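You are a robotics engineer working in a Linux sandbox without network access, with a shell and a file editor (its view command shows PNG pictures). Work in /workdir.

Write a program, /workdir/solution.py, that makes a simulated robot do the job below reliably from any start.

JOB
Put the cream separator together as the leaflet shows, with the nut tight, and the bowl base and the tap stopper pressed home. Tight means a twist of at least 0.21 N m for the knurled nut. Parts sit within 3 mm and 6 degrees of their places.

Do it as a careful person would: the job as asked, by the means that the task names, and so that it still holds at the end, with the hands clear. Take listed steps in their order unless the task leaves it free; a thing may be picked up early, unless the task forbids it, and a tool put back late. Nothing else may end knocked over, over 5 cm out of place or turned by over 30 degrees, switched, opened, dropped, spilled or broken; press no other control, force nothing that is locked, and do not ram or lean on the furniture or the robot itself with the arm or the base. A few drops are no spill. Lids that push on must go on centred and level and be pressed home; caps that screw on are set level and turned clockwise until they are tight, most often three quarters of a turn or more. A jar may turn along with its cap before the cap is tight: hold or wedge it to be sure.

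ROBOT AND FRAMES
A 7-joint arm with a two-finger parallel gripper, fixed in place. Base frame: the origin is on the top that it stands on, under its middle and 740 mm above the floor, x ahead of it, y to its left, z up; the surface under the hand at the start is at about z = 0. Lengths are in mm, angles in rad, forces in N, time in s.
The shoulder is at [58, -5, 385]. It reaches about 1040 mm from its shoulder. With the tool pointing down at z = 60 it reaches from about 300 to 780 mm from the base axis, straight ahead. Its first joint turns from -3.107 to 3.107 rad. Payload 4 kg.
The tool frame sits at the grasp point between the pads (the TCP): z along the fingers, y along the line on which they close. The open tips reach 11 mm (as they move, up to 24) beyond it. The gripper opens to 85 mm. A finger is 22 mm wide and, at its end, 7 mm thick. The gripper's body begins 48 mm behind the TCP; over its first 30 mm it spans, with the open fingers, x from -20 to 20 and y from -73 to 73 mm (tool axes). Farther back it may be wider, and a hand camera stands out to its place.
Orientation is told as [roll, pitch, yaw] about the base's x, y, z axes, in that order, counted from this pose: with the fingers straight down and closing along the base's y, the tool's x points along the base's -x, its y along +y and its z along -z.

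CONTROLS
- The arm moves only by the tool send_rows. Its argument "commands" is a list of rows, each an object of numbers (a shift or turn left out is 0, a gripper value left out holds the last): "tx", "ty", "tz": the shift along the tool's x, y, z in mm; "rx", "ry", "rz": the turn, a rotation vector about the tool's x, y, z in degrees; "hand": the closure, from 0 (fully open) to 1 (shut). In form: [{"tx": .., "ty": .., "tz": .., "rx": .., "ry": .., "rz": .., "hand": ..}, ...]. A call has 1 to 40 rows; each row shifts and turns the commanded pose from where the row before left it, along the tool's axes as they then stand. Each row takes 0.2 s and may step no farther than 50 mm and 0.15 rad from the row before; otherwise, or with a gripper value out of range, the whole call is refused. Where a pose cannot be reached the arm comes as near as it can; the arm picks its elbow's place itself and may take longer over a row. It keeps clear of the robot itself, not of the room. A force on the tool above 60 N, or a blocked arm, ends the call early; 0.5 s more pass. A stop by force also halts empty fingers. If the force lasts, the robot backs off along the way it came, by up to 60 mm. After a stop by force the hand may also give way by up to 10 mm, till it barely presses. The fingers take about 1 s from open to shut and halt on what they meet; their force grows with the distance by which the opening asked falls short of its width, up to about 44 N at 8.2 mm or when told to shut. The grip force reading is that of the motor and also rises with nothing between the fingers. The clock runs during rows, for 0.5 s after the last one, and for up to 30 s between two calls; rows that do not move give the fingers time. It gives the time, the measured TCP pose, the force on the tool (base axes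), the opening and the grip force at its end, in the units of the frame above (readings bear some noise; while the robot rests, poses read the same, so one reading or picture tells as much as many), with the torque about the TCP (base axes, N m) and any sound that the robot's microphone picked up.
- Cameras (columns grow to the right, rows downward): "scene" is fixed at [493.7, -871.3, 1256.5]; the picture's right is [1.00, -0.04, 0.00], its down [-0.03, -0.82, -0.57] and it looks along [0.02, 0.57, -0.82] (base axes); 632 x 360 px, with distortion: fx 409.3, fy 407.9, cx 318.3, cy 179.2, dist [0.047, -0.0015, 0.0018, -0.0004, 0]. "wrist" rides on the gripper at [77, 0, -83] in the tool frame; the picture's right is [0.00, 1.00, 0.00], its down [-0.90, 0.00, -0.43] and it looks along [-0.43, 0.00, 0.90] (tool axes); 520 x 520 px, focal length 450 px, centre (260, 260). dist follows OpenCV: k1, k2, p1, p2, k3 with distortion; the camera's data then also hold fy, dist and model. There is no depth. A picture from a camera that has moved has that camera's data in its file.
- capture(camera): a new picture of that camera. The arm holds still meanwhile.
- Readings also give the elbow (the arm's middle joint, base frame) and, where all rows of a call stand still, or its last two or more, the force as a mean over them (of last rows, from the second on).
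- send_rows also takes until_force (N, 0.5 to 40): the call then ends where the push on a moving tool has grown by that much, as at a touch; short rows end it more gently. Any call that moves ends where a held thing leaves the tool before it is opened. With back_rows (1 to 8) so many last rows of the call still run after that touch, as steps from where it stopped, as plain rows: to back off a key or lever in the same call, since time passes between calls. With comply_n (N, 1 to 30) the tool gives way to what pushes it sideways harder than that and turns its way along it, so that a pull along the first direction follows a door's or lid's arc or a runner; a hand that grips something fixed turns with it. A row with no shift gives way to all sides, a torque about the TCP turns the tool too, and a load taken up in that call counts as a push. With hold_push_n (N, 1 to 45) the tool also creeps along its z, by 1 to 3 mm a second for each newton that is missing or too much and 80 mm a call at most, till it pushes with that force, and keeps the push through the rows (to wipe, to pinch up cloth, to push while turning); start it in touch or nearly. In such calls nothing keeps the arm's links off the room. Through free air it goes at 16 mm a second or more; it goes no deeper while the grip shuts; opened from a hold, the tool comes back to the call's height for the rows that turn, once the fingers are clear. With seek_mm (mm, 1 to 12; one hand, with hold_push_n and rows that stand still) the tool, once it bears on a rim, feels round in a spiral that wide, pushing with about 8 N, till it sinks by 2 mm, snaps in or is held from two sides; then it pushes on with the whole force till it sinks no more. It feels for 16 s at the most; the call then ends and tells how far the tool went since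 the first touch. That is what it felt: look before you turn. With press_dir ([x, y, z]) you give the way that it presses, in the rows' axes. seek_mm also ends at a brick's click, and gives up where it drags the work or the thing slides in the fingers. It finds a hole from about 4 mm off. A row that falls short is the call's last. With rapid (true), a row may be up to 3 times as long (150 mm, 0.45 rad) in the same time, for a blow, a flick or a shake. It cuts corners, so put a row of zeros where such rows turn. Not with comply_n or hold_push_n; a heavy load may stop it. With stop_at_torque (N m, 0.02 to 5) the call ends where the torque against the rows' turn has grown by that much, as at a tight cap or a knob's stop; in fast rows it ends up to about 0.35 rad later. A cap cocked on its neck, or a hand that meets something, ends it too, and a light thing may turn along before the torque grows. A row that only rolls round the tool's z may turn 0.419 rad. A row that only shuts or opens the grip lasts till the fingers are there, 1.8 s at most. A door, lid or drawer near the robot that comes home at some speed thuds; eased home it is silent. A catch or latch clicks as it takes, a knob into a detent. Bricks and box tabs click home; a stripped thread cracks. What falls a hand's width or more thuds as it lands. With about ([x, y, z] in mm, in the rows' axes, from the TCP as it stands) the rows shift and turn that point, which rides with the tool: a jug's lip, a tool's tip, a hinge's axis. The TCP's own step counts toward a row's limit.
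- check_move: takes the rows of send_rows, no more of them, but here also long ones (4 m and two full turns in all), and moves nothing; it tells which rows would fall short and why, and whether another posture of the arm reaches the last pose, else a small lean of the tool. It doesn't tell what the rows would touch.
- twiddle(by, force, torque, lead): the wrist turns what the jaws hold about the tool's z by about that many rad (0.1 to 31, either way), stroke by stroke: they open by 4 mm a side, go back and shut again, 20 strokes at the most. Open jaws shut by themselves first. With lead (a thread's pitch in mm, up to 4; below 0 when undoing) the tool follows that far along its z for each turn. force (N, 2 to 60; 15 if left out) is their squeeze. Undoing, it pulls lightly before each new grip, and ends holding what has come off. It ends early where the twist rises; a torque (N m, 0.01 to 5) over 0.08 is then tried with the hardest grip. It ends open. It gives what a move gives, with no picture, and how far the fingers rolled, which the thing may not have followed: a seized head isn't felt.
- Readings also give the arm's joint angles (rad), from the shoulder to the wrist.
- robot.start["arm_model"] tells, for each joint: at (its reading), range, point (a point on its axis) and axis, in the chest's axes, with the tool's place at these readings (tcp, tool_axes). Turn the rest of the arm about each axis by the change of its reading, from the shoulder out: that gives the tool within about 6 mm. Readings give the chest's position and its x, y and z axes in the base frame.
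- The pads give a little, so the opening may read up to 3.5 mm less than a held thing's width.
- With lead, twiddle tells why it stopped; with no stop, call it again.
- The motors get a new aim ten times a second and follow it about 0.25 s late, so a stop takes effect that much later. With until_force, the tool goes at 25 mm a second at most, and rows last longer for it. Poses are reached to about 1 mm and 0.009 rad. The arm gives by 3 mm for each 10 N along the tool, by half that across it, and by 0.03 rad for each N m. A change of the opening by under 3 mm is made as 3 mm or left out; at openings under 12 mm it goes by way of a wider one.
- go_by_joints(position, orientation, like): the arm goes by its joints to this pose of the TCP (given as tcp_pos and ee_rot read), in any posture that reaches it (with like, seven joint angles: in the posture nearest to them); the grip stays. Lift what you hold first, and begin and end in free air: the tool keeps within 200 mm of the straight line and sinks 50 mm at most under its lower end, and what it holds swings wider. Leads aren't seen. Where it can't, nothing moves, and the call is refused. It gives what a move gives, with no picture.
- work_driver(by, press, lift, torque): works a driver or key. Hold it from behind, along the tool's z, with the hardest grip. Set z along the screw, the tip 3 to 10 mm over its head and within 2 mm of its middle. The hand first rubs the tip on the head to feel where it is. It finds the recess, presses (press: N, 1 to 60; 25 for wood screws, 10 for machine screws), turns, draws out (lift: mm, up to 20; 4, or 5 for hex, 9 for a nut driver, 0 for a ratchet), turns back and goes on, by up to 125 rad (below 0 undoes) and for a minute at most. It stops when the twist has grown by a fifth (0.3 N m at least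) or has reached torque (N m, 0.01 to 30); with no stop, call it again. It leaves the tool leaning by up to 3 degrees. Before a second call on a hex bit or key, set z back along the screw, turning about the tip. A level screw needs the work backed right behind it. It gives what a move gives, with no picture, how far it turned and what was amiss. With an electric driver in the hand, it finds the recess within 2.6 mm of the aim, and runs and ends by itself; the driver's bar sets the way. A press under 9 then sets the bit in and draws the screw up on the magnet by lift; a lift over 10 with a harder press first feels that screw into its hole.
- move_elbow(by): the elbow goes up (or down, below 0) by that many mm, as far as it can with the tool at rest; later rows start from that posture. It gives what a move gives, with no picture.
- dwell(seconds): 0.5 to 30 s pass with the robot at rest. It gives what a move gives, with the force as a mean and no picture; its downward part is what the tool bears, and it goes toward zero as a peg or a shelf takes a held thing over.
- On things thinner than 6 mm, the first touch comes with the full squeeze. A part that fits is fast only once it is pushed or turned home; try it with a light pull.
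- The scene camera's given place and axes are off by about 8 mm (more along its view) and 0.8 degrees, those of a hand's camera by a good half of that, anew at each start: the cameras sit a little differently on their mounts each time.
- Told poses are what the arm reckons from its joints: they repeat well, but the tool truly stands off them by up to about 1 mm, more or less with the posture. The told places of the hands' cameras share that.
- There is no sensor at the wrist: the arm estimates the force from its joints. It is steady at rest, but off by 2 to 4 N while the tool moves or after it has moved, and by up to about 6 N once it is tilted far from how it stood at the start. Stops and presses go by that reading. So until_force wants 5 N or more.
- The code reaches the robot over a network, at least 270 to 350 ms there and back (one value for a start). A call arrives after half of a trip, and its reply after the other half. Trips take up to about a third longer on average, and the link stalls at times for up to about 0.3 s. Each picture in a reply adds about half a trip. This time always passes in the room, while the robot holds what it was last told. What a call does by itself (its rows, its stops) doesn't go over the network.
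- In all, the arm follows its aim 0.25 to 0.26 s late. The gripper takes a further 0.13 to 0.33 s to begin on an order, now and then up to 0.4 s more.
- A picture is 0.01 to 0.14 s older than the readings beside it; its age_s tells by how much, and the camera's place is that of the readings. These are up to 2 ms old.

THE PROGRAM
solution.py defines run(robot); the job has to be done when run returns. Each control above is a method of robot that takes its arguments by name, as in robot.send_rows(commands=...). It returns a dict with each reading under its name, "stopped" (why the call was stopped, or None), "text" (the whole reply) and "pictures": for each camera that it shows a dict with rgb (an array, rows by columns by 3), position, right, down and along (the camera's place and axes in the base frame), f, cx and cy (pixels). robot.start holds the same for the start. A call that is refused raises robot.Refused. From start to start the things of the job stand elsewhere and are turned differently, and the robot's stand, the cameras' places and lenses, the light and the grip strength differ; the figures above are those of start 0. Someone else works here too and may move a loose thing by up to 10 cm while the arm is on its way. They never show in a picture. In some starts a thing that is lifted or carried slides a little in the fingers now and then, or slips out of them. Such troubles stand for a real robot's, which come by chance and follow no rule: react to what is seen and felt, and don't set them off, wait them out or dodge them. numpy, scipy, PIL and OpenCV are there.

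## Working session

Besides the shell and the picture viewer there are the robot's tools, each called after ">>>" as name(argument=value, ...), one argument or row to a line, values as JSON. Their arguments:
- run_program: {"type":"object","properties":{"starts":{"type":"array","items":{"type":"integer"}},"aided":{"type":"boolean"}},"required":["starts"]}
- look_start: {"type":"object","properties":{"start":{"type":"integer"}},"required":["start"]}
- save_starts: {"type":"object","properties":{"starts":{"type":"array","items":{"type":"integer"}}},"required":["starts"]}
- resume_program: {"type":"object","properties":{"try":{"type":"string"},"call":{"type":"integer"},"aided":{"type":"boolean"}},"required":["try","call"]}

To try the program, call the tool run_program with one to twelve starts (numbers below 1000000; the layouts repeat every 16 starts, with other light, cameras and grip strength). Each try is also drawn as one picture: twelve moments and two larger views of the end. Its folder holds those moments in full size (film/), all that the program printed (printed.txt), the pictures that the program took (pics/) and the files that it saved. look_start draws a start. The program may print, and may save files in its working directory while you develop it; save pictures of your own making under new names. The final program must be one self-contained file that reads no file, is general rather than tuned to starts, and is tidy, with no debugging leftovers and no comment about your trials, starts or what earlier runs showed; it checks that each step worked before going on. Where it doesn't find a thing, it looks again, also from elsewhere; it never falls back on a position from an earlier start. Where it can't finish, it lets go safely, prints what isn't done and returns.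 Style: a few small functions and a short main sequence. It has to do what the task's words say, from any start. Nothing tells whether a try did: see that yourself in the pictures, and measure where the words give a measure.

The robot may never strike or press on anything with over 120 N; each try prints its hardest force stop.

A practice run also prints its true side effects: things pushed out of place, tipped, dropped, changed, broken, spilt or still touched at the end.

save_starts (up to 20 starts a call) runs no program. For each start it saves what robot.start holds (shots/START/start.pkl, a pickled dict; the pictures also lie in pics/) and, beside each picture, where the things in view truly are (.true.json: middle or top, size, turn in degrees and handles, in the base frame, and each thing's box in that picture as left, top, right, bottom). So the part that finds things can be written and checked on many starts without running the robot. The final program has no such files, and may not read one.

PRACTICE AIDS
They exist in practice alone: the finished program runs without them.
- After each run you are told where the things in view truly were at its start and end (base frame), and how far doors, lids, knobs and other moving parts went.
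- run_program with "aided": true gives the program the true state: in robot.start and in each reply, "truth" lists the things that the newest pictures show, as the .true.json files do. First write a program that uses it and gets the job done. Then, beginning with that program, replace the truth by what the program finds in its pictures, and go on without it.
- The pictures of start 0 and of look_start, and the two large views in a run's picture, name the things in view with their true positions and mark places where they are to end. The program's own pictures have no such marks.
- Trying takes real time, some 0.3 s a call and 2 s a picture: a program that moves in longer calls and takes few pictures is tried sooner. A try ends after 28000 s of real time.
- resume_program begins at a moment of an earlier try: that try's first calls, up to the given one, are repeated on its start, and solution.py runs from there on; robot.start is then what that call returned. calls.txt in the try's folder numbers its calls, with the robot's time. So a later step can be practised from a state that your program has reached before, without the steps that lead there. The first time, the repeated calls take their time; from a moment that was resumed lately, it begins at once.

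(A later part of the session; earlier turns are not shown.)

```bash
cd /workdir && cat src/c_vision.py
```

```text
# Seeing

NORMALS = [level(heading) * np.sin(tilt) + UP * np.cos(tilt) for tilt in np.arange(0, 1.6, 0.17)
           for heading in np.arange(0, 2 * np.pi, 0.17 / max(np.sin(tilt), 0.01))]


def finger_blocks(opening):
    """Corners of four blocks that cover the fingers and their links, in the tool frame."""
    inner, tip = opening / 2 - 1, tip_reach(opening)
    pad = np.r_[lattice([-12, 12], [inner, inner + 11], [tip + 1]), lattice([-12, 12], [inner, inner + 17], [tip - 40])]
    link = np.r_[lattice([-14, 16], [inner, inner + 28], [tip - 36]), lattice([-19, 19], [inner, 73], [-55])]
    return [block * [1, side, 1] for block in (pad, link) for side in (1, -1)]


def sample(image, pixels):
    flat = pixels.reshape(-1, 2).astype(np.float32)
    rows = np.pad(flat, ((0, 1000 - len(flat) % 1000), (0, 0))).reshape(-1, 1000, 2)
    values = cv2.remap(image, rows, None, cv2.INTER_LINEAR).reshape(-1, *image.shape[2:])
    return values[:len(flat)].reshape(pixels.shape[:-1] + image.shape[2:])


class View:
    """A picture of the hand's camera, and where it was taken."""

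    def __init__(self, picture, pose, opening, mount):
        axes = np.column_stack([picture[name] for name in ("right", "down", "along")])
        self.told = np.array(picture["position"], float), Rotation.from_matrix(axes).as_matrix()
        self.focal, self.middle = picture["f"], np.array([picture["cx"], picture["cy"]]) - 0.5
        self.remount(mount)
        self.rgb = rgb = cv2.GaussianBlur(picture["rgb"].astype(np.float32), (0, 0), 0.8)
        dx, dy = cv2.Sobel(rgb, -1, 1, 0) / 8, cv2.Sobel(rgb, -1, 0, 1) / 8
        self.logs = np.log(rgb + 2)
        self.slopes = np.dstack([(dx * dx - dy * dy).sum(2), 2 * (dx * dy).sum(2), (dx * dx + dy * dy).sum(2)])
        self.clear = np.ones(rgb.shape[:2], np.float32)
        for block in finger_blocks(opening):
            self.hide(pose[0] + block @ pose[1].T)

    def hide(self, points):
        """Leaves out what a solid with these corners covers."""
        cv2.fillConvexPoly(self.clear, cv2.convexHull(self.pixels(points).astype(np.int32)), 0)

    def remount(self, mount):
        """Takes in how the camera sits off its told place: a shift and a turn."""
        at, axes = self.told
        self.at, self.axes = at + axes @ mount[:3], axes @ turn(mount[3:])

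    def pixels(self, points):
        local = (points - self.at) @ self.axes
        return local[..., :2] * self.focal / np.maximum(local[..., 2:], 5) + self.middle

    def shows(self, points):
        return sample(self.clear, self.pixels(points)) > 0.99

    def trace(self, points, tangents):
        """The pixels of points on a line, and the line's normals there."""
        pixels = self.pixels(points)
        along = self.pixels(points + tangents) - pixels
        return pixels, along[..., ::-1] * [1, -1] / (np.linalg.norm(along, axis=-1, keepdims=True) + 1e-9)

    def contrast(self, pixels, normals):
        """The squared slopes across and along a line: their difference and their sum."""
        a, b, total = np.moveaxis(sample(self.slopes, pixels), -1, 0)
        x, y = np.moveaxis(normals, -1, 0)
        return a * (x * x - y * y) + 2 * b * x * y, total

    def support(self, points, tangents):
        """For each row of points, the share that lies on edges of the picture."""
        pixels, normals = self.trace(points, tangents)
        across, total = self.contrast(pixels, normals)
        clear = sample(self.clear, pixels)
        return (clear * (across / (total + 12)).clip(0) ** 3).mean(-1) / (clear.mean(-1) + 0.15)


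def colours_at(views, points, facing=UP):
    """The mean log colour of points in the views that show them, and zero where none does."""
    total, count = 0, 1e-6
    for view in views:
        rays = view.at - points
        shown = view.shows(points) & ((rays * facing).sum(-1) > 0.2 * np.linalg.norm(rays, axis=-1))
        total, count = total + shown[..., None] * sample(view.logs, view.pixels(points)), count + shown
    return total / count[..., None]


def off_tint(part, logs):
    red, blue, slack = part.tint
    return np.hypot(logs[..., 0] - logs[..., 1] - red, logs[..., 2] - logs[..., 1] - blue) / slack


def visible_edges(thing, view):
    """Points and tangents, in the thing's frame, of the edges that the view should show."""
    part, eye = thing.part, (view.at - thing.foot) @ thing.axes
    points, tangents = part.rims if eye[2] > 0 else np.hstack([part.rims, part.underside])
    for i in part.sides:
        (radius, top), (_, bottom) = part.outline[i:i + 2]
        around = angle_of(eye) + np.array([1, -1]) * np.arccos(min(1, radius / apart(eye, 0)))
        walls = (level(around) * radius + np.arange(bottom + 1, top, 2)[:, None, None] * UP).reshape(-1, 3)
        points, tangents = np.r_[points, walls], np.r_[tangents, 0 * walls + UP]
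    rays = (eye - points) / np.linalg.norm(eye - points, axis=1, keepdims=True)
    paths = points + np.arange(2, 100, 2)[:, None, None] * rays
    rows, columns = (np.clip(4 * value, 0, 399).astype(int) for value in (paths[..., 2], apart(paths, 0)))
    shown = ~part.section[rows, columns].any(0) & view.shows(thing.place(points))
    return points[shown], tangents[shown]


def match(thing, view, reach):
    """Pairs the thing's edges with the picture's edges within reach pixels of them."""
    points, tangents = visible_edges(thing, view)
    pixels, normals = view.trace(thing.place(points), tangents @ thing.axes.T)
    steps = span(reach + 1, 0.5)
    across, total = view.contrast(pixels[:, None] + steps[:, None] * normals[:, None], normals[:, None])
    slope = np.sqrt(across.clip(0))
    peak = (slope >= np.roll(slope, 1, 1)) & (slope >= np.roll(slope, -1, 1)) & (abs(steps) <= reach)
    merit = (peak & (across > 0.8 * total + 2)) * slope / (slope + 5) / (1 + (steps / reach) ** 2)
    weights = (slope**4 + 1e-9) * (abs(steps - steps[merit.argmax(1), None]) < 1.1)
    found = pixels + normals * (weights @ steps / weights.sum(1))[:, None]
    good = merit.max(1) > 0
    return view, points[good], found[good], normals[good], len(points)


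def misses(thing, matches):
    return np.concatenate([((view.pixels(thing.place(points)) - found) * normals).sum(1)
                           for view, points, found, normals, _ in matches])


def solve(errors, spread):
    """Robust least squares, over changes that are expected to stay within the spread."""
    def residuals(x):
        error = errors(x * spread)
        return np.r_[0.5 * np.sign(error) * np.sqrt(np.log1p((error / 0.6) ** 2)), x]
    return least_squares(residuals, np.zeros(len(spread)), method="lm", max_nfev=200).x * spread


@dataclass
class Fit:
    """A pose, with the number of its edge points that the pictures show and that they should show."""

    thing: Thing
    found: int
    due: int

    @property
    def quality(self):
        return self.found / (self.due + 10)

    @property
    def merit(self):
        return self.found - 0.25 * self.due


def fit(thing, views, lift, tilt):
    """Refines a pose whose height and tilt are that unsure."""
    def changed(x):
        return thing.moved(x[:3], turn(thing.axes[:, :2] @ x[3:]), thing.grip_point)
    x = np.zeros(5)
    for reach in (4, 2.5, 1.5):
        matches = [match(changed(x), view, reach) for view in views]
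        x = solve(lambda x: misses(changed(x), matches), np.array([4, 4, lift, tilt, tilt]))
    return Fit(changed(x), (abs(misses(changed(x), matches)) < 1).sum(), sum(m[-1] for m in matches))


def slide(thing, views, shifts):
    """Moves the thing by the shift that suits the views best, and tells how well it does."""
    scores = []
    for view in views:
        points, tangents = (array[::len(array) // 120 + 1] for array in visible_edges(thing, view))
        if len(points) > 20:
            scores.append(view.support(shifts[:, None] + thing.place(points), tangents @ thing.axes.T))
    scores = sum(scores) / max(len(scores), 1) - 0.003 * np.linalg.norm(shifts, axis=1)
    return thing.moved(shifts[scores.argmax()]), scores.max()


def locate(guesses, views, shifts, lift, tilt):
    """Tries each guess at each shift and refines the best. The first guess has the benefit of the doubt."""
    first, *others = (slide(thing, views, shifts) for thing in guesses)
    others = sorted(others, key=lambda result: -result[1])[:5]
    first, *others = (fit(thing, views, lift, tilt) for thing, _ in (first, *others))
    return max([first, *others], key=lambda result: result.merit + 0.05 * first.due * (result is first))


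def likeness(part, views, feet):
    """For each foot, how well the views agree in colour and edges with the part standing there."""
    found, seen = np.zeros(len(feet)), np.full(len(feet), 0.3)
    points, tangents = (array[::len(array) // 60 + 1] for array in part.rims)
    for view in views:
        inside = np.flatnonzero(view.shows(feet + UP * part.height))
        seen[inside] += 1
        for some in np.array_split(inside, len(inside) // 10000 + 1):
            band = view.pixels(feet[some, None] + circle(*part.paint, 8))
            clear = sample(view.clear, band)
            some = some[(clear * (off_tint(part, sample(view.logs, band)) < 1)).sum(1) > 0.6 * clear.sum(1)]
            found[some] += view.support(feet[some, None] + points, tangents)
    return found / seen


def aligned_to_tube(thing, views, half):
    """Turns a spout about its axis, by up to half, to where the views show its tube."""
    if thing.part.tube is None:
        return thing
    angles = span(half, 0.01)
    strips = lattice(range(66, 103, 6), [-10, -4, 0, 4, 10], [23.5])
    logs = colours_at(views, thing.place(np.array([strips @ turn(UP * a).T for a in angles])))
    hue = np.array(thing.part.tint[:2]) / np.hypot(*thing.part.tint[:2])
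    depth = np.where(logs[..., 1] > 0, (logs[..., ::2] - logs[..., 1:2]) @ hue, np.nan).reshape(len(angles), -1, 5)
    ridge = (depth[..., 1:4].mean(-1) - depth[..., ::4].max(-1)).clip(-0.2, 0.4)
    score = np.convolve(np.nan_to_num(ridge).mean(1), np.hanning(9) / 4, "same")
    return thing if score.max() < 0.07 else thing.moved(0, turn(thing.axes[:, 2] * angles[score.argmax()]))


def calibrate(views, housing):
    """Works out together where the housing stands and how the camera sits on its mount."""
    matches = []
    for view in views:
        if view.shows(housing.place(HOUSING.rims[0])).mean() > 0.6:
            seen = locate([housing], [view], lattice(span(20, 1), span(20, 1), [-6, 0, 6]), 6, 0.01)
            if seen.quality > 0.5:
                matches.append(match(seen.thing, view, 1.5))
    if len(matches) < 4:
        raise Trouble("the housing did not show clearly")

    def errors(x):
        for view in views:
            view.remount(x[3:])
        return misses(housing.moved(x[:3]), matches)
    x = solve(errors, np.array([20, 20, 1.5, 5, 5, 5, 0.01, 0.01, 0.01]))
    errors(x)
    return housing.moved(x[:3]), x[3:]


def find_front(views, foot):
    """The way that the housing's label faces, midway between two of its screws."""
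    angles = np.radians(np.arange(360.0))
    out = level(angles)
    wall, flange = (colours_at(views, foot + out * r + UP * z, out)[:, 1] for r, z in ((59, 35), (65, 10)))
    label = np.where(wall > 0, wall - np.median(wall[wall > 0]), 0).clip(0, 0.6)
    beside = np.array([np.roll(flange, 4), np.roll(flange, -4)])
    screw = (flange - beside.max(0)).clip(0, 0.5) * (beside.min(0) > 0)
    score = sum(np.roll(label, k) for k in range(-35, 36)) + 5 * sum(np.roll(screw, k) for k in range(45, 360, 90))
    return angles[score.argmax()]


def find_leaflet(views, housing):
    """Balls that cover the leaflet, which leans back from a long pale edge behind the housing."""
    strip = lattice(np.arange(-340, -70, 5), span(480, 10), [0])
    best = 0.1, None, None
    for skew in span(0.24, 0.03):
        frame = housing.moved(0, turn(UP * skew))
        behind, before = (colours_at(views, frame.place(strip + [d, 0, 0])) for d in (-5, 5))
        step = (behind - before)[:, 0].clip(-0.3, 0.3) * (behind[:, 0] * before[:, 0] > 0)
        score = cv2.blur(step.reshape(-1, 97), (41, 1), borderType=cv2.BORDER_CONSTANT).ravel()
        best = max(best, (score.max(), frame, strip[score.argmax()]), key=lambda option: option[0])
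    _, frame, middle = best
    if frame is None:
        return np.zeros((0, 4))
    sheet = lattice([-8], span(220, 11), range(0, 280, 11))
    return balls(frame.place(middle + sheet - np.outer(sheet[:, 2], [0.48, 0, 0])), 10)


def find_rack(things):
    """The draining board's long axis, its pegs and balls that cover it, from the discs and the ring on it."""
    discs = np.array([t.foot for t in things if t.part in (DISC, TOP_DISC) and t.foot[2] > 15])
    rings = [t.foot for t in things if t.part is RING]
    if len(discs) < 6 or not rings:
        raise Trouble("the draining board was not found")
    middle = at_height(discs.mean(0), 0)
    frame = turn(UP * angle_of(np.linalg.svd(discs - discs.mean(0))[2][0]))
    frame = frame * np.append(np.sign(((rings[0] - middle) @ frame)[:2]), 1)
    pegs = np.r_[lattice(range(-117, 118, 78), [-38, 38], [0]), [[195, -46, 0]]]
    board, rails = lattice(range(-156, 235, 6), span(74, 6.15), [7]), lattice(range(156, 235, 4), [17, 49], [15])
    pegs, board, rails = (middle + points @ frame.T for points in (pegs, board, rails))
    posts = np.vstack([peg + circle(12, z, 12) for peg in pegs for z in (12, 18, 24, 30)])
    return angle_of(frame[:, 0]), pegs, np.r_[balls(board, 1), balls(posts, 3), balls(rails, 3)]


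def lying_stopper(ground, heading):
    """The stopper on its side, with its head resting on that point."""
    axes = turn(UP * heading) @ turn([0, np.pi / 2 - 0.08, 0])
    return Thing(STOPPER, ground + UP * 11 - STOPPER.hold[1] * axes[:, 2], axes)


def dark_rods(views, ground):
    """Poses in which the lying stopper would be a dark shape on a lighter ground, the likeliest first."""
    shade = colours_at(views, ground + UP * 12)[:, 1]
    spots = ground[(shade > 0) & (shade < np.median(shade[shade > 0]) - 0.45)]
    inside = np.r_[lattice([0], [-6, 6], [12]), lattice([-60, -45, -30, -15, 0], [0], [12])]
    outside = np.r_[lattice([-55, -38, -20], [-12, 12], [12]), lattice([0], [-17, 17], [12]), [[15, 0, 12]]]
    ranked = []
    for angle in np.radians(range(0, 360, 6)) if len(spots) else ():
        spin = turn(UP * angle)
        dark, light = (colours_at(views, spots[:, None] + p @ spin.T)[..., 1] for p in (inside, outside))
        scores = np.sort(light)[:, 1:5].mean(1) - np.sort(np.where(dark > 0, dark, 9))[:, -3:].mean(1)
        ranked += [(scores[i], lying_stopper(spots[i], angle)) for i in np.argsort(-scores)[:10] if scores[i] > 0.15]
    return [thing for _, thing in sorted(ranked, key=lambda pair: -pair[0])]


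def find_stopper(views, ground):
    """The dark rod whose edges suit the stopper best, if any does."""
    shifts = lattice(span(10, 1), span(10, 1), [0, 4, 8])
    fits = [locate([rod.moved(0, turn(UP * a), rod.middle) for a in (0, -0.08, 0.08)], views, shifts, 2, 0.06)
            for rod in spaced(dark_rods(views, ground), 40, 6)]
    print('    ', ' '.join(f"{s.thing.middle} {s.quality:.2f}/{s.due}" for s in fits))
    fits = [seen for seen in fits if seen.quality > STOPPER.least]
    return [max(fits, key=lambda seen: seen.merit).thing] if fits else []


def spaced(things, gap, count):
    """The first of the things that keep a gap from those before them."""
    kept = []
    for thing in things:
        if len(kept) < count and all(np.linalg.norm(thing.middle - other.middle) > gap for other in kept):
            kept.append(thing)
    return kept


def circles_in(view, radius, count):
    """Centres and normals of circles of that radius, at any tilt, that edge points from all round vote for."""
    edges = np.nonzero(cv2.Canny(view.rgb.astype(np.uint8), 25, 60, L2gradient=True) * view.clear)
    facing = np.arctan2(*view.slopes[edges].T[1::-1]) / 2
    rays = np.column_stack([(np.transpose(edges[::-1]) - view.middle) / view.focal, np.ones(len(facing))])
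    rays, planes = (np.r_[v, -v] @ view.axes.T for v in (rays, np.cross(rays, level(facing + np.pi / 2))))
    sectors = (np.r_[facing, facing + np.pi] * 4 / np.pi + 8).astype(int) % 8
    best, circles = np.zeros((260, 260), np.float32), np.zeros((260 * 260, 2, 3))
    for normal, z in product(NORMALS, (20, 70)):
        out = np.cross(np.cross(normal, planes), normal)
        out *= radius / np.linalg.norm(out, axis=1, keepdims=True)
        centres = view.at + out + rays * ((z - view.at[2] - out[:, 2]) / rays[:, 2])[:, None]
        cells = np.ravel_multi_index((view.pixels(centres) / 2).astype(int).T, best.shape, mode="clip")
        votes = np.bincount(cells * 8 + sectors, minlength=best.size * 8).astype(np.float32)
        votes = np.sqrt(cv2.blur(votes.reshape(260, 260, 8), (3, 3))).sum(2).ravel()[cells]
        better = (votes > best.flat[cells]) & view.shows(centres)
        cells = cells[better]
        best.flat[cells], circles[cells, 0], circles[cells, 1] = votes[better], centres[better], normal
    peaks = best * (best == cv2.dilate(best, np.ones((11, 11))))
    return circles[np.argsort(-peaks.ravel())[:count]]


def poses_on(ring, part, view):
    """The poses of a part that would show its rim as this circle, or as the one that looks the same."""
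    centre, normal = ring
    back = (view.at - centre) / np.linalg.norm(view.at - centre)
    mirrored = 2 * (normal @ back) * back - normal
    heights = [z for r, z in part.outline if r == part.radius]
    for axis in (normal, -normal, mirrored, -mirrored):
        if axis @ back > 0 or part not in (RING, *DISCS):
            yield Thing(part, centre - axis * (max(heights) if axis @ back > 0 else min(heights)), axes_along(axis))


def is_plausible(thing, views, known):
    """The thing has its colour there, rests on or near the table, and is not in the place of another."""
    logs = colours_at(views, thing.place(circle(*thing.part.paint, 12)))
    return (np.median(off_tint(thing.part, logs)) < 1.2 and -10 < thing.bottom < 45
            and all(apart(thing.middle, other.middle) > 15 for other in known))


def find_standing(forms, count, views, feet):
    """Scores and poses of a part standing at the likeliest feet, for each height that it may rest at."""
    for part, z in ((part, z) for part in forms for z in part.rests):
        scores = likeness(part, views, feet + UP * z)
        for _ in range(count + 1):
            if scores.max() > 0.2:
                foot = feet[scores.argmax()]
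                seen = fit(Thing(part, foot + UP * z, UPRIGHT), views, 0.1, 1e-4)
                scores[apart(feet, foot) < part.radius] = 0
                if seen.quality > part.least:
                    yield seen.quality, seen.thing


def find_fallen(forms, count, views, table, known):
    """Scores and poses of a part that may rest at any height and tilt."""
    tries = []
    for view in views:
        for ring in circles_in(view, forms[0].radius, count + 10):
            for thing in (thing for part in forms for thing in poses_on(ring, part, view)):
                thing, _ = slide(thing, views, np.outer(span(0.12, 0.008), ring[0] - view.at))
                if is_plausible(thing, views, known) and apart(table, thing.middle).min() < 5:
                    tries.append(slide(thing, views, lattice(span(2, 1), span(2, 1), [0])))
    tries = [thing for thing, _ in sorted(tries, key=lambda result: -result[1])]
    for thing in spaced(tries, 3, 3 * count + 20):
        seen = fit(fit(thing, views, 5, 0.1).thing, views, 5, 0.1)
        score = seen.found / (seen.due + 80)
        if score > 0.36:
            yield score - 0.3 * seen.thing.is_level, seen.thing


def find_things(views, parts, housing, pegs=(), lost=None):
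    """Finds the parts round the housing, the large ones first and a lost one last. Bare pegs look like the nut."""
    table = housing.place(lattice(np.arange(-270, 320, 2.5), span(620, 2.5), [0])) * [1, 1, 0]
    feet = table = table[(apart(table, SHOULDER) > 160) & (apart(table, housing.foot) > 75)]
    lost, *kinds = [DISC if part is TOP_DISC else part for part in (lost, *parts)]
    things = []
    for part in sorted(dict.fromkeys(kinds), key=lambda part: (part is lost, part is RING, -part.radius)):
        if part is STOPPER:
            things += find_stopper(views, feet[::2])
            continue
        forms, count = [part, UPTURNED_DISC] if part is DISC else [part], kinds.count(part)
        ranked = list(find_standing(forms, count, views, feet))
        if part is NUT:
            ranked = [(score, nut) for score, nut in ranked if all(apart(nut.foot, peg) > 24 for peg in pegs)]
        elif part is lost:
            ranked += find_fallen(forms, count, views, table, things)
        ranked.sort(key=lambda pair: -pair[0])
        for thing in spaced([thing for _, thing in ranked], 0.8 * part.radius, count):
            things.append(aligned_to_tube(thing, views, 3.3))
            feet = feet[apart(feet, thing.foot) > part.radius + 5]
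    discs = [thing for thing in things if thing.part is DISC]
    if discs and TOP_DISC in parts:
        max(discs, key=lambda disc: collar(disc, views)).part = TOP_DISC
    return things


def collar(disc, views):
    """How much better a disc fits as the top disc than as a plain one."""
    top, plain = (fit(replace(disc, part=part), views, 0.1, 1e-4).quality for part in (TOP_DISC, DISC))
    return top - plain
```

```bash
cd /workdir && sed -n 1,290p src/d_job.py
```

```text
class Eye:
    """Takes the hand's camera to where it can see, and measures what it shows."""

    HOUSING_VIEWS = [(0, 0, 170), (-1.1, 0.4, 230), (-2.2, 0, 150), (0, -0.3, 250), (1.1, 0.4, 170), (2.2, 0, 230)]
    TABLE_SPOTS = lattice([-90, 170], [-410, -140, 140, 410], [0])[[0, 4, 5, 1, 2, 6, 7, 3]]

    def __init__(self, robot, arm):
        self.robot, self.arm, self.mount = robot, arm, np.zeros(6)

    def look(self):
        picture = self.robot.capture(camera="wrist")["pictures"]["wrist"]
        return View(picture, self.arm.pose, self.arm.opening, self.mount)

    def look_down_on(self, target):
        if self.arm.is_wound:
            self.arm.clear_off()
        self.arm.send(*viewpoint(target, 450, 0, (0.3, 0.15, 0.45, 0, 0.6, -0.2, 0.75, -0.4)) or self.arm.aim)
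        return self.look()

    def look_in_depth(self, count):
        """Views from places side by side. With three, lines of any direction show their depth."""
        point, axes = self.arm.aim
        views = []
        for along, across, _ in circle(45, 0, count):
            self.arm.send(point + axes @ [across, -along, 0], axes)
            views.append(self.look())
        return views

    def find_housing(self):
        """Sweeps the table for the housing, and looks at it from all sides."""
        for angle in (0, 0.7, -0.7, 1.4, -1.4, 2.1, -2.1, 0.35, -0.35, 1.05, -1.05):
            target = at_height(SHOULDER + 480 * level(angle), 0)
            feet = target + lattice(span(280, 2), span(280, 2), [0])
            scores = likeness(HOUSING, [self.look_down_on(target)], feet)
            if scores.max() > 0.22:
                foot = feet[scores.argmax()]
                return self.look_at_housing(foot), foot
        raise Trouble("the housing was not found")

    def look_at_housing(self, foot):
        views = []
        for swing, lean, z in self.HOUSING_VIEWS:
            self.arm.send(at_height(foot, z), tool_axes(bearing(foot) + swing, lean))
            views.append(self.look())
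        self.arm.rise(330)
        return views + [self.look_down_on(foot + aside) for aside in circle(160, 0, 5)]

    def measure_housing(self, views, foot):
        housing, self.mount = calibrate(views, Thing(HOUSING, foot, UPRIGHT))
        return housing.moved(0, turn(UP * find_front(views, housing.foot)))

    def look_around(self, housing, attempt):
        """Views of the whole table, from other places at each attempt."""
        return [self.look_down_on(spot + 60 * min(attempt, 1) * level(2.4 * attempt))
                for spot in housing.place(self.TABLE_SPOTS)]

    def sight(self, thing):
        """Looks at a loose thing, which should be about where it was."""
        views = [self.look()]
        guesses = [thing, *(replace(thing, part=part) for part in DISCS if thing.part in DISCS)]
        seen = locate(guesses, views, lattice(span(14, 1), span(14, 1), [0]), 0.1, 1e-4 if thing.is_level else 0.01)
        if seen.quality < thing.part.least or seen.thing.part is not thing.part:
            raise Trouble("it is not where it was")
        return aligned_to_tube(seen.thing, views, 0.4)

    def sight_askew(self, thing):
        """Looks at a thing that lies or leans."""
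        tilts = np.r_[[0 * UP], circle(0.07, 0, 8), circle(0.15, 0, 12)] @ thing.axes.T
        guesses = [thing.moved(0, turn(tilt), thing.grip_point) for tilt in tilts]
        seen = locate(guesses, self.look_in_depth(3), lattice(span(16, 1), span(16, 1), [-4, 0, 4, 8]), 2, 0.03)
        if seen.quality < thing.part.least:
            raise Trouble("it is not where it was")
        return seen.thing

    def sight_held(self, thing):
        """Looks how a thing sits between the fingers, where it may have slid or tipped."""
        views, (point, axes) = [self.look()], self.arm.pose
        kept = locate([thing], views, lattice(span(4, 0.5), span(4, 0.5), [0]), 0.1, 0.01 if thing.part.sides else 1e-3)
        swivels = sorted(span(0.3, 0.05), key=abs)
        guesses = [thing.moved(0, turn(axes[:, 1] * angle), point + axes[:, 2] * 15) for angle in swivels]
        slid = locate(guesses, views, lattice(span(8, 1), [-1, 0, 1], np.arange(-6, 13, 1.5)) @ axes.T, 2, 0.01)
        seen = slid if slid.merit > kept.merit + 0.15 * kept.due else kept
        return aligned_to_tube(seen.thing if seen.quality > 0.4 else thing, views, 0.4)

    def sight_seated(self, seat):
        """Looks how a part sits in the machine. Gives None where it is not there."""
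        views = self.look_in_depth(2)
        guesses = [seat.moved(0, turn(tilt)) for tilt in (0 * UP, *circle(0.08, 0, 6))]
        seen = locate(guesses, views, lattice(span(10, 1), span(10, 1), np.arange(-4, 13, 2)), 2, 0.02)
        there = seen.quality > seat.part.least and seen.thing.foot[2] > seat.foot[2] - 2.5
        return aligned_to_tube(seen.thing, views, 1.5) if there else None


# Planning

SPARE_OPENING = 11
PARTS_TOP = 95
EASY = 6


def hand_boxes(opening):
    """Lower and upper corners of boxes that cover one half of the hand, in the tool frame."""
    inner, tip = opening / 2, tip_reach(opening)
    return np.array([[(-11, inner, tip - 14), (11, inner + 9, tip)],
                     [(-11, inner, tip - 38), (11, inner + 14, tip - 14)],
                     [(-18, inner, tip - 52), (18, inner + 26, tip - 38)],
                     [(-20, -73, -78), (20, 73, -48)],
                     [(-45, -50, -320), (45, 50, -78)],
                     [(58, -20, -105), (97, 20, -66)],
                     [(-68, -48, -170), (84, 48, -112)]])


def crowding(pose, width, obstacles):
    """Grows as the hand, opened round that width, comes close to the obstacles, which are balls."""
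    local = (obstacles[:, :3] - pose[0]) @ pose[1]
    near = (abs(local[:, :2]) < 125).all(1) & (local[:, 2] < 55)
    local, radii = local[near], obstacles[near, 3]
    local[:, 1] = abs(local[:, 1])
    low, high = hand_boxes(width + SPARE_OPENING).transpose(1, 0, 2)[:, :, None]
    outside = np.maximum(low - local, local - high)
    gaps = (np.linalg.norm(outside.clip(0), axis=-1) + outside.max(-1).clip(None, 0)).min(0) - radii
    return np.exp(-gaps.clip(-3) / 2.5).sum() * 0.5


def headroom(pose):
    """How far the hand, but for its fingers, stays over the table."""
    return pose[0][2] + (hand_boxes(0)[2:] * pose[1][2]).min(1).sum(1).min()


def pinch(thing, heading, lean, side):
    """The hand's pose that has the pinched surface in the middle of what the pads cover."""
    part, axes, top = thing.part, tool_axes(heading, lean), thing.grip_point
    bite = min(part.bite, top[2] - 1)
    cos, tan = np.cos(lean), max(abs(np.tan(lean)), 1e-6)
    middle = (min(22 * cos, bite / tan) - bite * tan) / 2 - 11 * cos
    tips = top + side * part.hold[0] * axes[:, 1] - np.sign(lean) * middle * level(heading)
    return tips + UP * (11 * cos * tan - bite) - axes[:, 2] * tip_reach(part.width), axes


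def squared(held, side):
    """A thing, given in the tool frame, as the closing pads centre and align it."""
    axis, top = held.axes[:, 2], held.grip_point
    shift = np.array([0, -side * held.part.hold[0] - top[1], 0])
    return held.moved(shift, turn(np.cross(axis, axis * [1, 0, 1])), top)


def carrying(held, goal):
    """The hand's pose that brings a thing, given in the tool frame, to the goal."""
    axes = goal.axes @ held.axes.T
    return goal.foot - axes @ held.foot, axes


def hang(held, *poses):
    """How high the TCP has to pass over things, with this thing in the fingers."""
    points = np.r_[held.body[:, :3], lattice([97], [0], [-66, -105])]
    return max(25, *(-(points @ axes[2]).min() for _, axes in poses)) + 20


def poses_along(route):
    return [pose for a, b in zip(route, route[1:]) for pose in [a, *between(a, b, 100)]]


def set_down(held, lean):
    """The cost and the pose of a held thing that the leaning hand has brought as low as the table allows."""
    goal = held.carried_to((0 * UP, tool_axes(0, lean))).laid_at(0 * UP)
    fall = max(0, 6 - headroom(carrying(held, goal)))
    cost = 8 * goal.tilt / goal.part.steady + fall / 4 if goal.tilt < goal.part.steady else np.inf
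    return cost, goal.moved(UP * fall)


@dataclass
class Plan:
    cost: float
    thing: Thing = None
    grasp: tuple = None    # heading, lean and side
    goal: Thing = None


class Bench:
    """What stands on the table, and the ways for the hand among it."""

    def __init__(self, housing, loose, views):
        self.housing, self.loose, self.stack = housing, loose, [housing]
        self.rack_heading, self.pegs, self.rack = find_rack(loose)
        self.leaflet = find_leaflet(views, housing)
        self.spots = [thing.foot for thing in loose if thing.part.radius > 29 and thing.foot[2] < 1]
        self.random = np.random.default_rng(0)

    def take(self, part):
        """Takes the next such thing off the list: one that has fallen, or else the nearest."""
        things = [t for t in self.loose if t.part is part or t.part is UPTURNED_DISC and part in DISCS]
        thing = min(things, key=lambda t: (t.tilt < 0.01, apart(t.foot, self.housing.foot)), default=None)
        self.loose = [other for other in self.loose if other is not thing]
        return thing

    def free_spots(self, thing):
        """The roomiest places on the table that other parts have left, or between these."""
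        others = np.vstack([self.cover(thing)[:, :3], *(other.foot for other in self.loose)])
        spots = np.array([(a + b) / 2 for a, b in combinations_with_replacement(self.spots, 2)])
        rooms = np.array([apart(others, spot).min() for spot in spots])
        return spots[rooms > min(rooms.max() - 5, max(45, thing.part.radius + 15))]

    def seat(self, part):
        z = part.seat + DISC_PITCH * (part is DISC) * sum(thing.part is DISC for thing in self.stack)
        centre = self.stack[-1].foot if part in (FLOAT, STOPPER) else self.housing.foot
        return Thing(part, at_height(centre, self.housing.foot[2] + z), turn(UP * (part.tube or 0)) @ self.housing.axes)

    @property
    def tight_nut(self):
        return Thing(NUT, self.housing.foot + UP * NUT_TIGHT_SEAT, UPRIGHT)

    def seats(self, thing):
        """The poses in the machine that will do for the thing."""
        seat = self.seat(thing.part)
        if thing.part.tube is not None:
            return [seat]
        return [replace(seat, axes=turn(UP * a) @ thing.stood_up().axes) for a in np.radians(range(0, 360, 15))]

    def is_seated(self, thing, slack):
        seat = self.seat(thing.part)
        askew = turn_of(thing.axes @ seat.axes.T)
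        return apart(thing.foot, seat.foot) < slack and thing.foot[2] < seat.foot[2] + 2.8 and abs(askew).max() < 0.09

    def ceiling(self, point):
        """The height of what may stand under the hand at this point."""
        top = max(PARTS_TOP, *(thing.foot[2] + thing.part.height for thing in self.stack))
        return top if apart(point, self.housing.foot) < 260 else PARTS_TOP

    def route(self, start, end, clearance):
        """Poses from above the start to above the end that keep the TCP that far over everything."""
        poses = [(at_height(p, max(p[2], self.ceiling(p) + clearance)), axes) for p, axes in (start, end)]
        for point, axes in between(*sorted(poses, key=lambda pose: pose[0][2]), 20):
            if self.ceiling(point) + clearance > point[2] + 1:
                return [poses[0], (at_height(point, self.ceiling(point) + clearance), axes), poses[1]]
        return poses

    def meets_leaflet(self, route):
        return any(crowding(pose, 60, self.leaflet) > 3 for pose in poses_along(route))

    def passable(self, start, end, clearance):
        route = self.route(start, end, clearance)
        return all(strain(*pose) < np.inf for pose in poses_along(route)) and not self.meets_leaflet(route)

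    def cover(self, thing):
        """Balls over all but the thing's own bowl. What juts out of the machine bars the way down, too."""
        machine = np.vstack([part.body for part in self.stack])
        jutting = machine[apart(machine[:, :3], self.housing.foot) > 72]
        below = np.vstack([jutting - [0, 0, drop, 0] for drop in range(35, 240, 35)])
        tube = thing.body[thing.body[:, 3] > 0]
        return np.vstack([self.rack, self.leaflet, machine, below, tube, *(other.body for other in self.loose)])

    def grasps(self, thing):
        """Headings, leans and sides from which the pads meet the thing squarely."""
        headings = self.rack_heading + np.radians(range(0, 360, 15))
        if not thing.is_level:
            headings = angle_of(thing.axes[:, 2]) + np.array([0] if thing.part is STOPPER else [0, np.pi])
        return product(headings, thing.part.leans, (1, -1) if thing.part.hold[0] else (1,))

    def picks(self, thing, obstacles, variety):
        for grasp in self.grasps(thing):
            pose = pinch(thing, *grasp)
            cost = strain(*pose) + 2 * abs(grasp[1]) + variety * self.random.random()
            if cost < np.inf and headroom(pose) > 3:
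                yield Plan(cost + crowding(pose, thing.part.width, obstacles), thing, grasp)

    def plan(self, thing, holds, goals_for, variety):
        """The easiest way to pinch the thing and to bring it to one of the goals, each of which has a cost."""
        best, obstacles = Plan(np.inf), self.cover(thing)
        picks = [pick for hold in holds for pick in self.picks(replace(thing, part=hold), obstacles, variety)]
        for pick in sorted(picks, key=lambda pick: pick.cost):
            start = pinch(pick.thing, *pick.grasp)
            held = pick.thing.relative_to(start)
            for extra, goal in goals_for(held) if pick.cost < best.cost else ():
                end = carrying(held, goal)
                cost = pick.cost + extra + strain(*end)
                if cost < best.cost and headroom(end) > 5:
                    cost += crowding(end, held.part.width, obstacles)
                    if cost < best.cost and self.passable(start, end, hang(held, start, end)):
                        best = replace(pick, cost=cost, goal=goal)
        return best

    def plan_seating(self, thing, variety=0):
        seats = [(0, seat) for seat in self.seats(thing)]
        return self.plan(thing, [thing.part], lambda held: seats, variety)

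    def plan_shifting(self, stopper, variety):
        """A way to lay the stopper where the hand can easily take it by its head and stand it up."""
        places = [lying_stopper(spot + 30 * level(heading), heading)
                  for spot in self.free_spots(stopper) for heading in span(3, 0.4)]
        places = sorted(((3 * self.plan_seating(place).cost, place) for place in places), key=lambda pair: pair[0])
```

```bash
cd /workdir && sed -n 290,560p src/d_job.py
```

```text
        places = sorted(((3 * self.plan_seating(place).cost, place) for place in places), key=lambda pair: pair[0])
        return self.plan(stopper, STOPPER.other_holds, lambda held: places, variety)

    def plan_righting(self, thing, variety):
        """A way to let a fallen thing down on the table so that it settles on its foot."""
        spots = self.free_spots(thing)

        def goals_for(held):
            cost, goal = min((set_down(held, lean) for lean in LEANS), key=lambda pair: pair[0])
            for spot, heading in product(spots if cost < np.inf else (), span(3, 0.3)):
                yield cost, goal.moved(at_height(spot, 0), turn(UP * heading), 0 * UP)
        return self.plan(thing, thing.part.other_holds, goals_for, variety)


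# The job

class Job:
    def __init__(self, robot):
        self.robot, self.arm = robot, Arm(robot)
        self.eye = Eye(robot, self.arm)
        self.todo = list(LEAFLET_ORDER)
        self.bench = self.held = self.origin = None

    def take_stock(self):
        """Finds the housing, and around it the parts and what else stands in the way."""
        self.let_go()
        close, foot = self.eye.find_housing()
        housing, around = self.eye.measure_housing(close, foot), []
        for attempt in range(3):
            around += self.eye.look_around(housing, attempt)
            housing = self.eye.measure_housing(close + around, housing.foot)
            loose = find_things(around, self.todo, housing)
            if len(loose) == len(self.todo):
                break
        self.bench = Bench(housing, loose, around)

    def search(self, part, attempt):
        """Looks over the whole table anew. A nut that lies on its head slips down past the thread."""
        self.let_go()
        bench = self.bench
        views = self.eye.look_around(bench.housing, attempt)
        bench.loose = find_things(views, self.todo, bench.housing, bench.pegs, lost=part)
        thing = bench.take(part)
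        if thing:
            return self.study(thing)
        nut = part is NUT and self.inspect(bench.tight_nut)
        if not nut:
            raise Trouble("it was not found")
        return nut.moved(0, FLIP, nut.middle)

    def travel(self, point, axes, clearance=45, step=40):
        route = self.bench.route(self.arm.aim, (point, axes), clearance)
        if self.bench.meets_leaflet(route):
            raise Trouble("the leaflet is in the way")
        self.arm.rise(route[0][0][2])
        for pose in route[1:]:
            self.arm.move(*pose, step)

    def reach_for(self, plan):
        """Brings the open fingers round the thing, and tells where it is."""
        arm, (heading, lean, side) = self.arm, plan.grasp
        point, axes = pinch(plan.thing, *plan.grasp)
        self.travel(point + UP * 60, axes)
        arm.grip(plan.thing.part.width + SPARE_OPENING)
        thing = self.eye.sight(plan.thing) if lean > -0.45 else plan.thing
        point, axes = pinch(thing, heading + turn_of(thing.axes @ plan.thing.axes.T)[2], lean, side)
        arm.move(at_height(point, arm.aim[0][2]), axes)
        free = arm.send(point - UP * 12 * thing.is_flat, step=10, until_force=8)
        if arm.point[2] > point[2] + 4:
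            raise Trouble("the fingers met something on their way down")
        if not free and not thing.is_flat:
            arm.move(arm.aim[0] + UP * 1.5)
        return thing

    def pick(self, plan):
        if plan.thing is None:
            raise Trouble("it is out of reach")
        arm, part = self.arm, plan.thing.part
        self.origin = self.reach_for(plan)
        arm.grip(part.width - 9)
        if abs(arm.opening - part.width) > 3:
            raise Trouble("the fingers missed it")
        self.held, arm.load = squared(self.origin.relative_to(arm.pose), plan.grasp[2]), arm.opening
        arm.move(arm.aim[0] + UP * 25, step=8)

    def put(self, goal):
        """Carries the held thing to the goal, lowers it till it bears there, and lets go."""
        arm, end = self.arm, carrying(self.held, goal)
        self.travel(*end, hang(self.held, arm.pose, end), step=30)
        above = arm.point[2]
        for nudge in (0 * UP, 0 * UP, *circle(2, 0, 5)):
            self.held = self.eye.sight_held(self.held.carried_to(arm.pose)).relative_to(arm.pose)
            if self.lower(goal.moved(nudge)):
                self.tip(self.held.carried_to(arm.pose))
                arm.grip(self.held.part.width + SPARE_OPENING - 1)
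                arm.rise(arm.point[2] + 45)
                return
            arm.rise(above)
        raise Trouble("it would not go down in its place")

    def lower(self, goal):
        arm, (point, axes) = self.arm, carrying(self.held, goal)
        arm.move(point + UP * (self.held.carried_to(arm.aim).foot[2] - goal.foot[2]), axes)
        miss = at_height(goal.foot - self.held.carried_to(arm.pose).foot, 0)
        if np.linalg.norm(miss) > 0.7:
            arm.move(arm.aim[0] + miss, axes)
            point = at_height(arm.aim[0], point[2])
        arm.send(point - UP * 5, step=10, until_force=7)
        drop = max(goal.part.lowest - goal.foot[2], 0) if goal.foot[2] > 40 else 4
        return arm.point[2] < point[2] + drop + 4

    def tip(self, thing):
        """Rolls a thing that stands on its edge on toward its foot, as far as it swivels between the pads."""
        if 0.7 < thing.tilt / thing.part.steady < 1.2 and thing.bottom < 3:
            edge = thing.body[thing.body[:, 2].argmin(), :3]
            hinge = level(angle_of(np.cross(thing.axes[:, 2], UP))) * (-1 if thing.part.upturned else 1)
            tipped = thing.moved(-UP, turn(hinge * (thing.tilt - 0.6 * thing.part.steady)), edge)
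            self.arm.send(self.arm.aim[0] + tipped.grip_point - thing.grip_point, step=4, until_force=20)

    def let_go(self):
        """Puts back what the hand still holds, and takes the open hand well up."""
        try:
            if self.arm.load is not None:
                self.put(self.origin)
        except Trouble as trouble:
            print(f"{self.origin.part.name}: {trouble}")
        self.arm.grip(self.arm.opening + SPARE_OPENING)
        self.arm.clear_off()
        self.arm.grip(85)

    def study(self, thing):
        """Takes a close look at a thing unless it stands upright."""
        if not thing or not thing.is_askew:
            return thing
        self.travel(*viewpoint(thing.middle, 230, 0, (0.3, 0, 0.6, -0.3)) or self.arm.aim)
        return self.eye.sight_askew(thing)

    def bring(self, thing, variety):
        """Carries a thing to its seat, after righting or shifting it on the table if it cannot go straight there."""
        for _ in range(3):
            if thing.tilt < 0.2 or thing.part is STOPPER:
                plan = self.bench.plan_seating(thing, variety)
                easy = thing.is_level or plan.cost < EASY + variety
                shift = Plan(np.inf) if easy else self.bench.plan_shifting(thing, variety)
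                if plan.cost <= shift.cost:
                    return self.carry(plan)
                self.carry(shift)
                thing = self.study(shift.goal)
            else:
                self.carry(self.bench.plan_righting(thing, variety))
                thing = self.search(self.todo[0], variety)
        raise Trouble("it would not stay as it was set down")

    def carry(self, plan):
        self.pick(plan)
        self.put(plan.goal)

    def inspect(self, seat):
        """Looks for a part on its seat, if need be from a second side."""
        part = seat.part
        target, distance, swing = seat.foot + UP * part.height, 150 + 1.4 * part.radius, 0
        if part.tube is not None:
            target, distance = target + 30 * seat.axes[:, 0], 270
            swing = np.clip(wrap(angle_of(seat.axes[:, 0]) - bearing(target)), -2.2, 2.2)
        for aside in (0, 1 if swing < 0 else -1):
            try:
                self.travel(*viewpoint(target, distance, swing + aside, (0, 0.2, 0.4)) or self.arm.aim)
            except Trouble:
                self.arm.clear_off()
            seen = self.eye.sight_seated(seat)
            if seen:
                return seen
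        return None

    def centre_ring(self, ring):
        """Pushes a ring that rides on the bowl base's boss off it, with fingers that open astride the spindle."""
        arm, boss = self.arm, self.bench.stack[-1].place(UP * 12)
        ways = [tool_axes(angle_of(ring.foot - boss) + side * np.pi / 2, 0.7) for side in (1, -1)]
        axes = min(ways, key=lambda axes: strain(boss, axes))
        point = boss - axes @ [-11, 0, tip_reach(24)]
        self.travel(point, axes)
        arm.grip(22)
        arm.move(point + UP * 20)
        for opening in (34, 47):
            arm.send(point - UP * 6, step=10, until_force=6)
            arm.grip(opening)
        arm.grip(34)
        arm.rise(point[2] + 100)

    def seat(self, part):
        """Brings a part onto its seat. Till it is seen there, it is sought and taken anew."""
        self.arm.sounds, thing = "", None
        for attempt in range(8):
            try:
                if self.arm.is_wound:
                    self.arm.clear_off()
                if thing and part is RING and apart(thing.foot, self.bench.housing.foot) > 1 and attempt % 3:
                    self.centre_ring(thing)
                else:
                    thing = thing or not attempt and self.study(self.bench.take(part)) or self.search(part, attempt)
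                    self.bring(thing, attempt)
            except Trouble as trouble:
                print(f"{part.name}: {trouble}")
                self.let_go()
            thing = self.inspect(self.bench.seat(part))
            if thing and self.bench.is_seated(thing, slack=2 + 0.15 * attempt):
                self.bench.stack.append(thing)
                return thing
        raise Trouble(f"the {part.name} could not be put in")

    def press_home(self, thing):
        """Pushes on the top of a part with shut fingers till it snaps in."""
        arm, top = self.arm, thing.place(UP * thing.part.height) + UP * tip_reach(0)
        self.travel(top + UP * 20, tool_axes(bearing(top)))
        arm.grip(0)
        for _ in range(3):
            arm.move(top + UP * 8)
            arm.send(top - UP * 25, step=5, until_force=40)
            if "snap" in arm.sounds:
                return
        raise Trouble(f"the {thing.part.name} did not snap in")

    def spin_down(self, nut):
        """Runs the loose nut down its thread in long, light strokes till it begins to bear."""
        arm, (point, axes) = self.arm, pinch(nut, bearing(nut.foot) + 2.2, 0, 1)
        self.travel(point + UP * 20, axes)
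        arm.grip(NUT.width + SPARE_OPENING)
        arm.send(point, step=10, until_force=8)
        for _ in range(int(nut.foot[2] - NUT_TIGHT_SEAT)):
            arm.grip(NUT.width - 4.5)
            free = arm.roll(-2.2, stop_at_torque=0.25)
            arm.grip(NUT.width + SPARE_OPENING)
            arm.roll(2.2, sink=1.0 * free)
            if not free:
                break

    def tighten(self, nut):
        """Screws the nut down till the twist rises, and sees that it has come down onto the hood."""
        tight = self.bench.tight_nut
        for _ in range(5):
            self.spin_down(nut)
            reply = self.arm.twiddle(by=8, force=20, torque=0.4, lead=1.5)
            nut = self.inspect(tight) or nut
            if "torque asked for" in reply["text"] and nut.foot[2] < tight.foot[2] + 2:
                return
        raise Trouble("the nut did not screw down tight")


def run(robot):
    job = Job(robot)
    try:
        job.take_stock()
        for part in LEAFLET_ORDER:
            thing = job.seat(part)
            if part in (BASE, STOPPER):
                job.press_home(thing)
            if part is NUT:
                job.tighten(thing)
            job.todo.remove(part)
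    except (Trouble, robot.Refused) as trouble:
        print(f"Stopped: {trouble}. Not done: {', '.join(part.name for part in job.todo)}.")
    with suppress(Trouble, robot.Refused):
        job.let_go()
```

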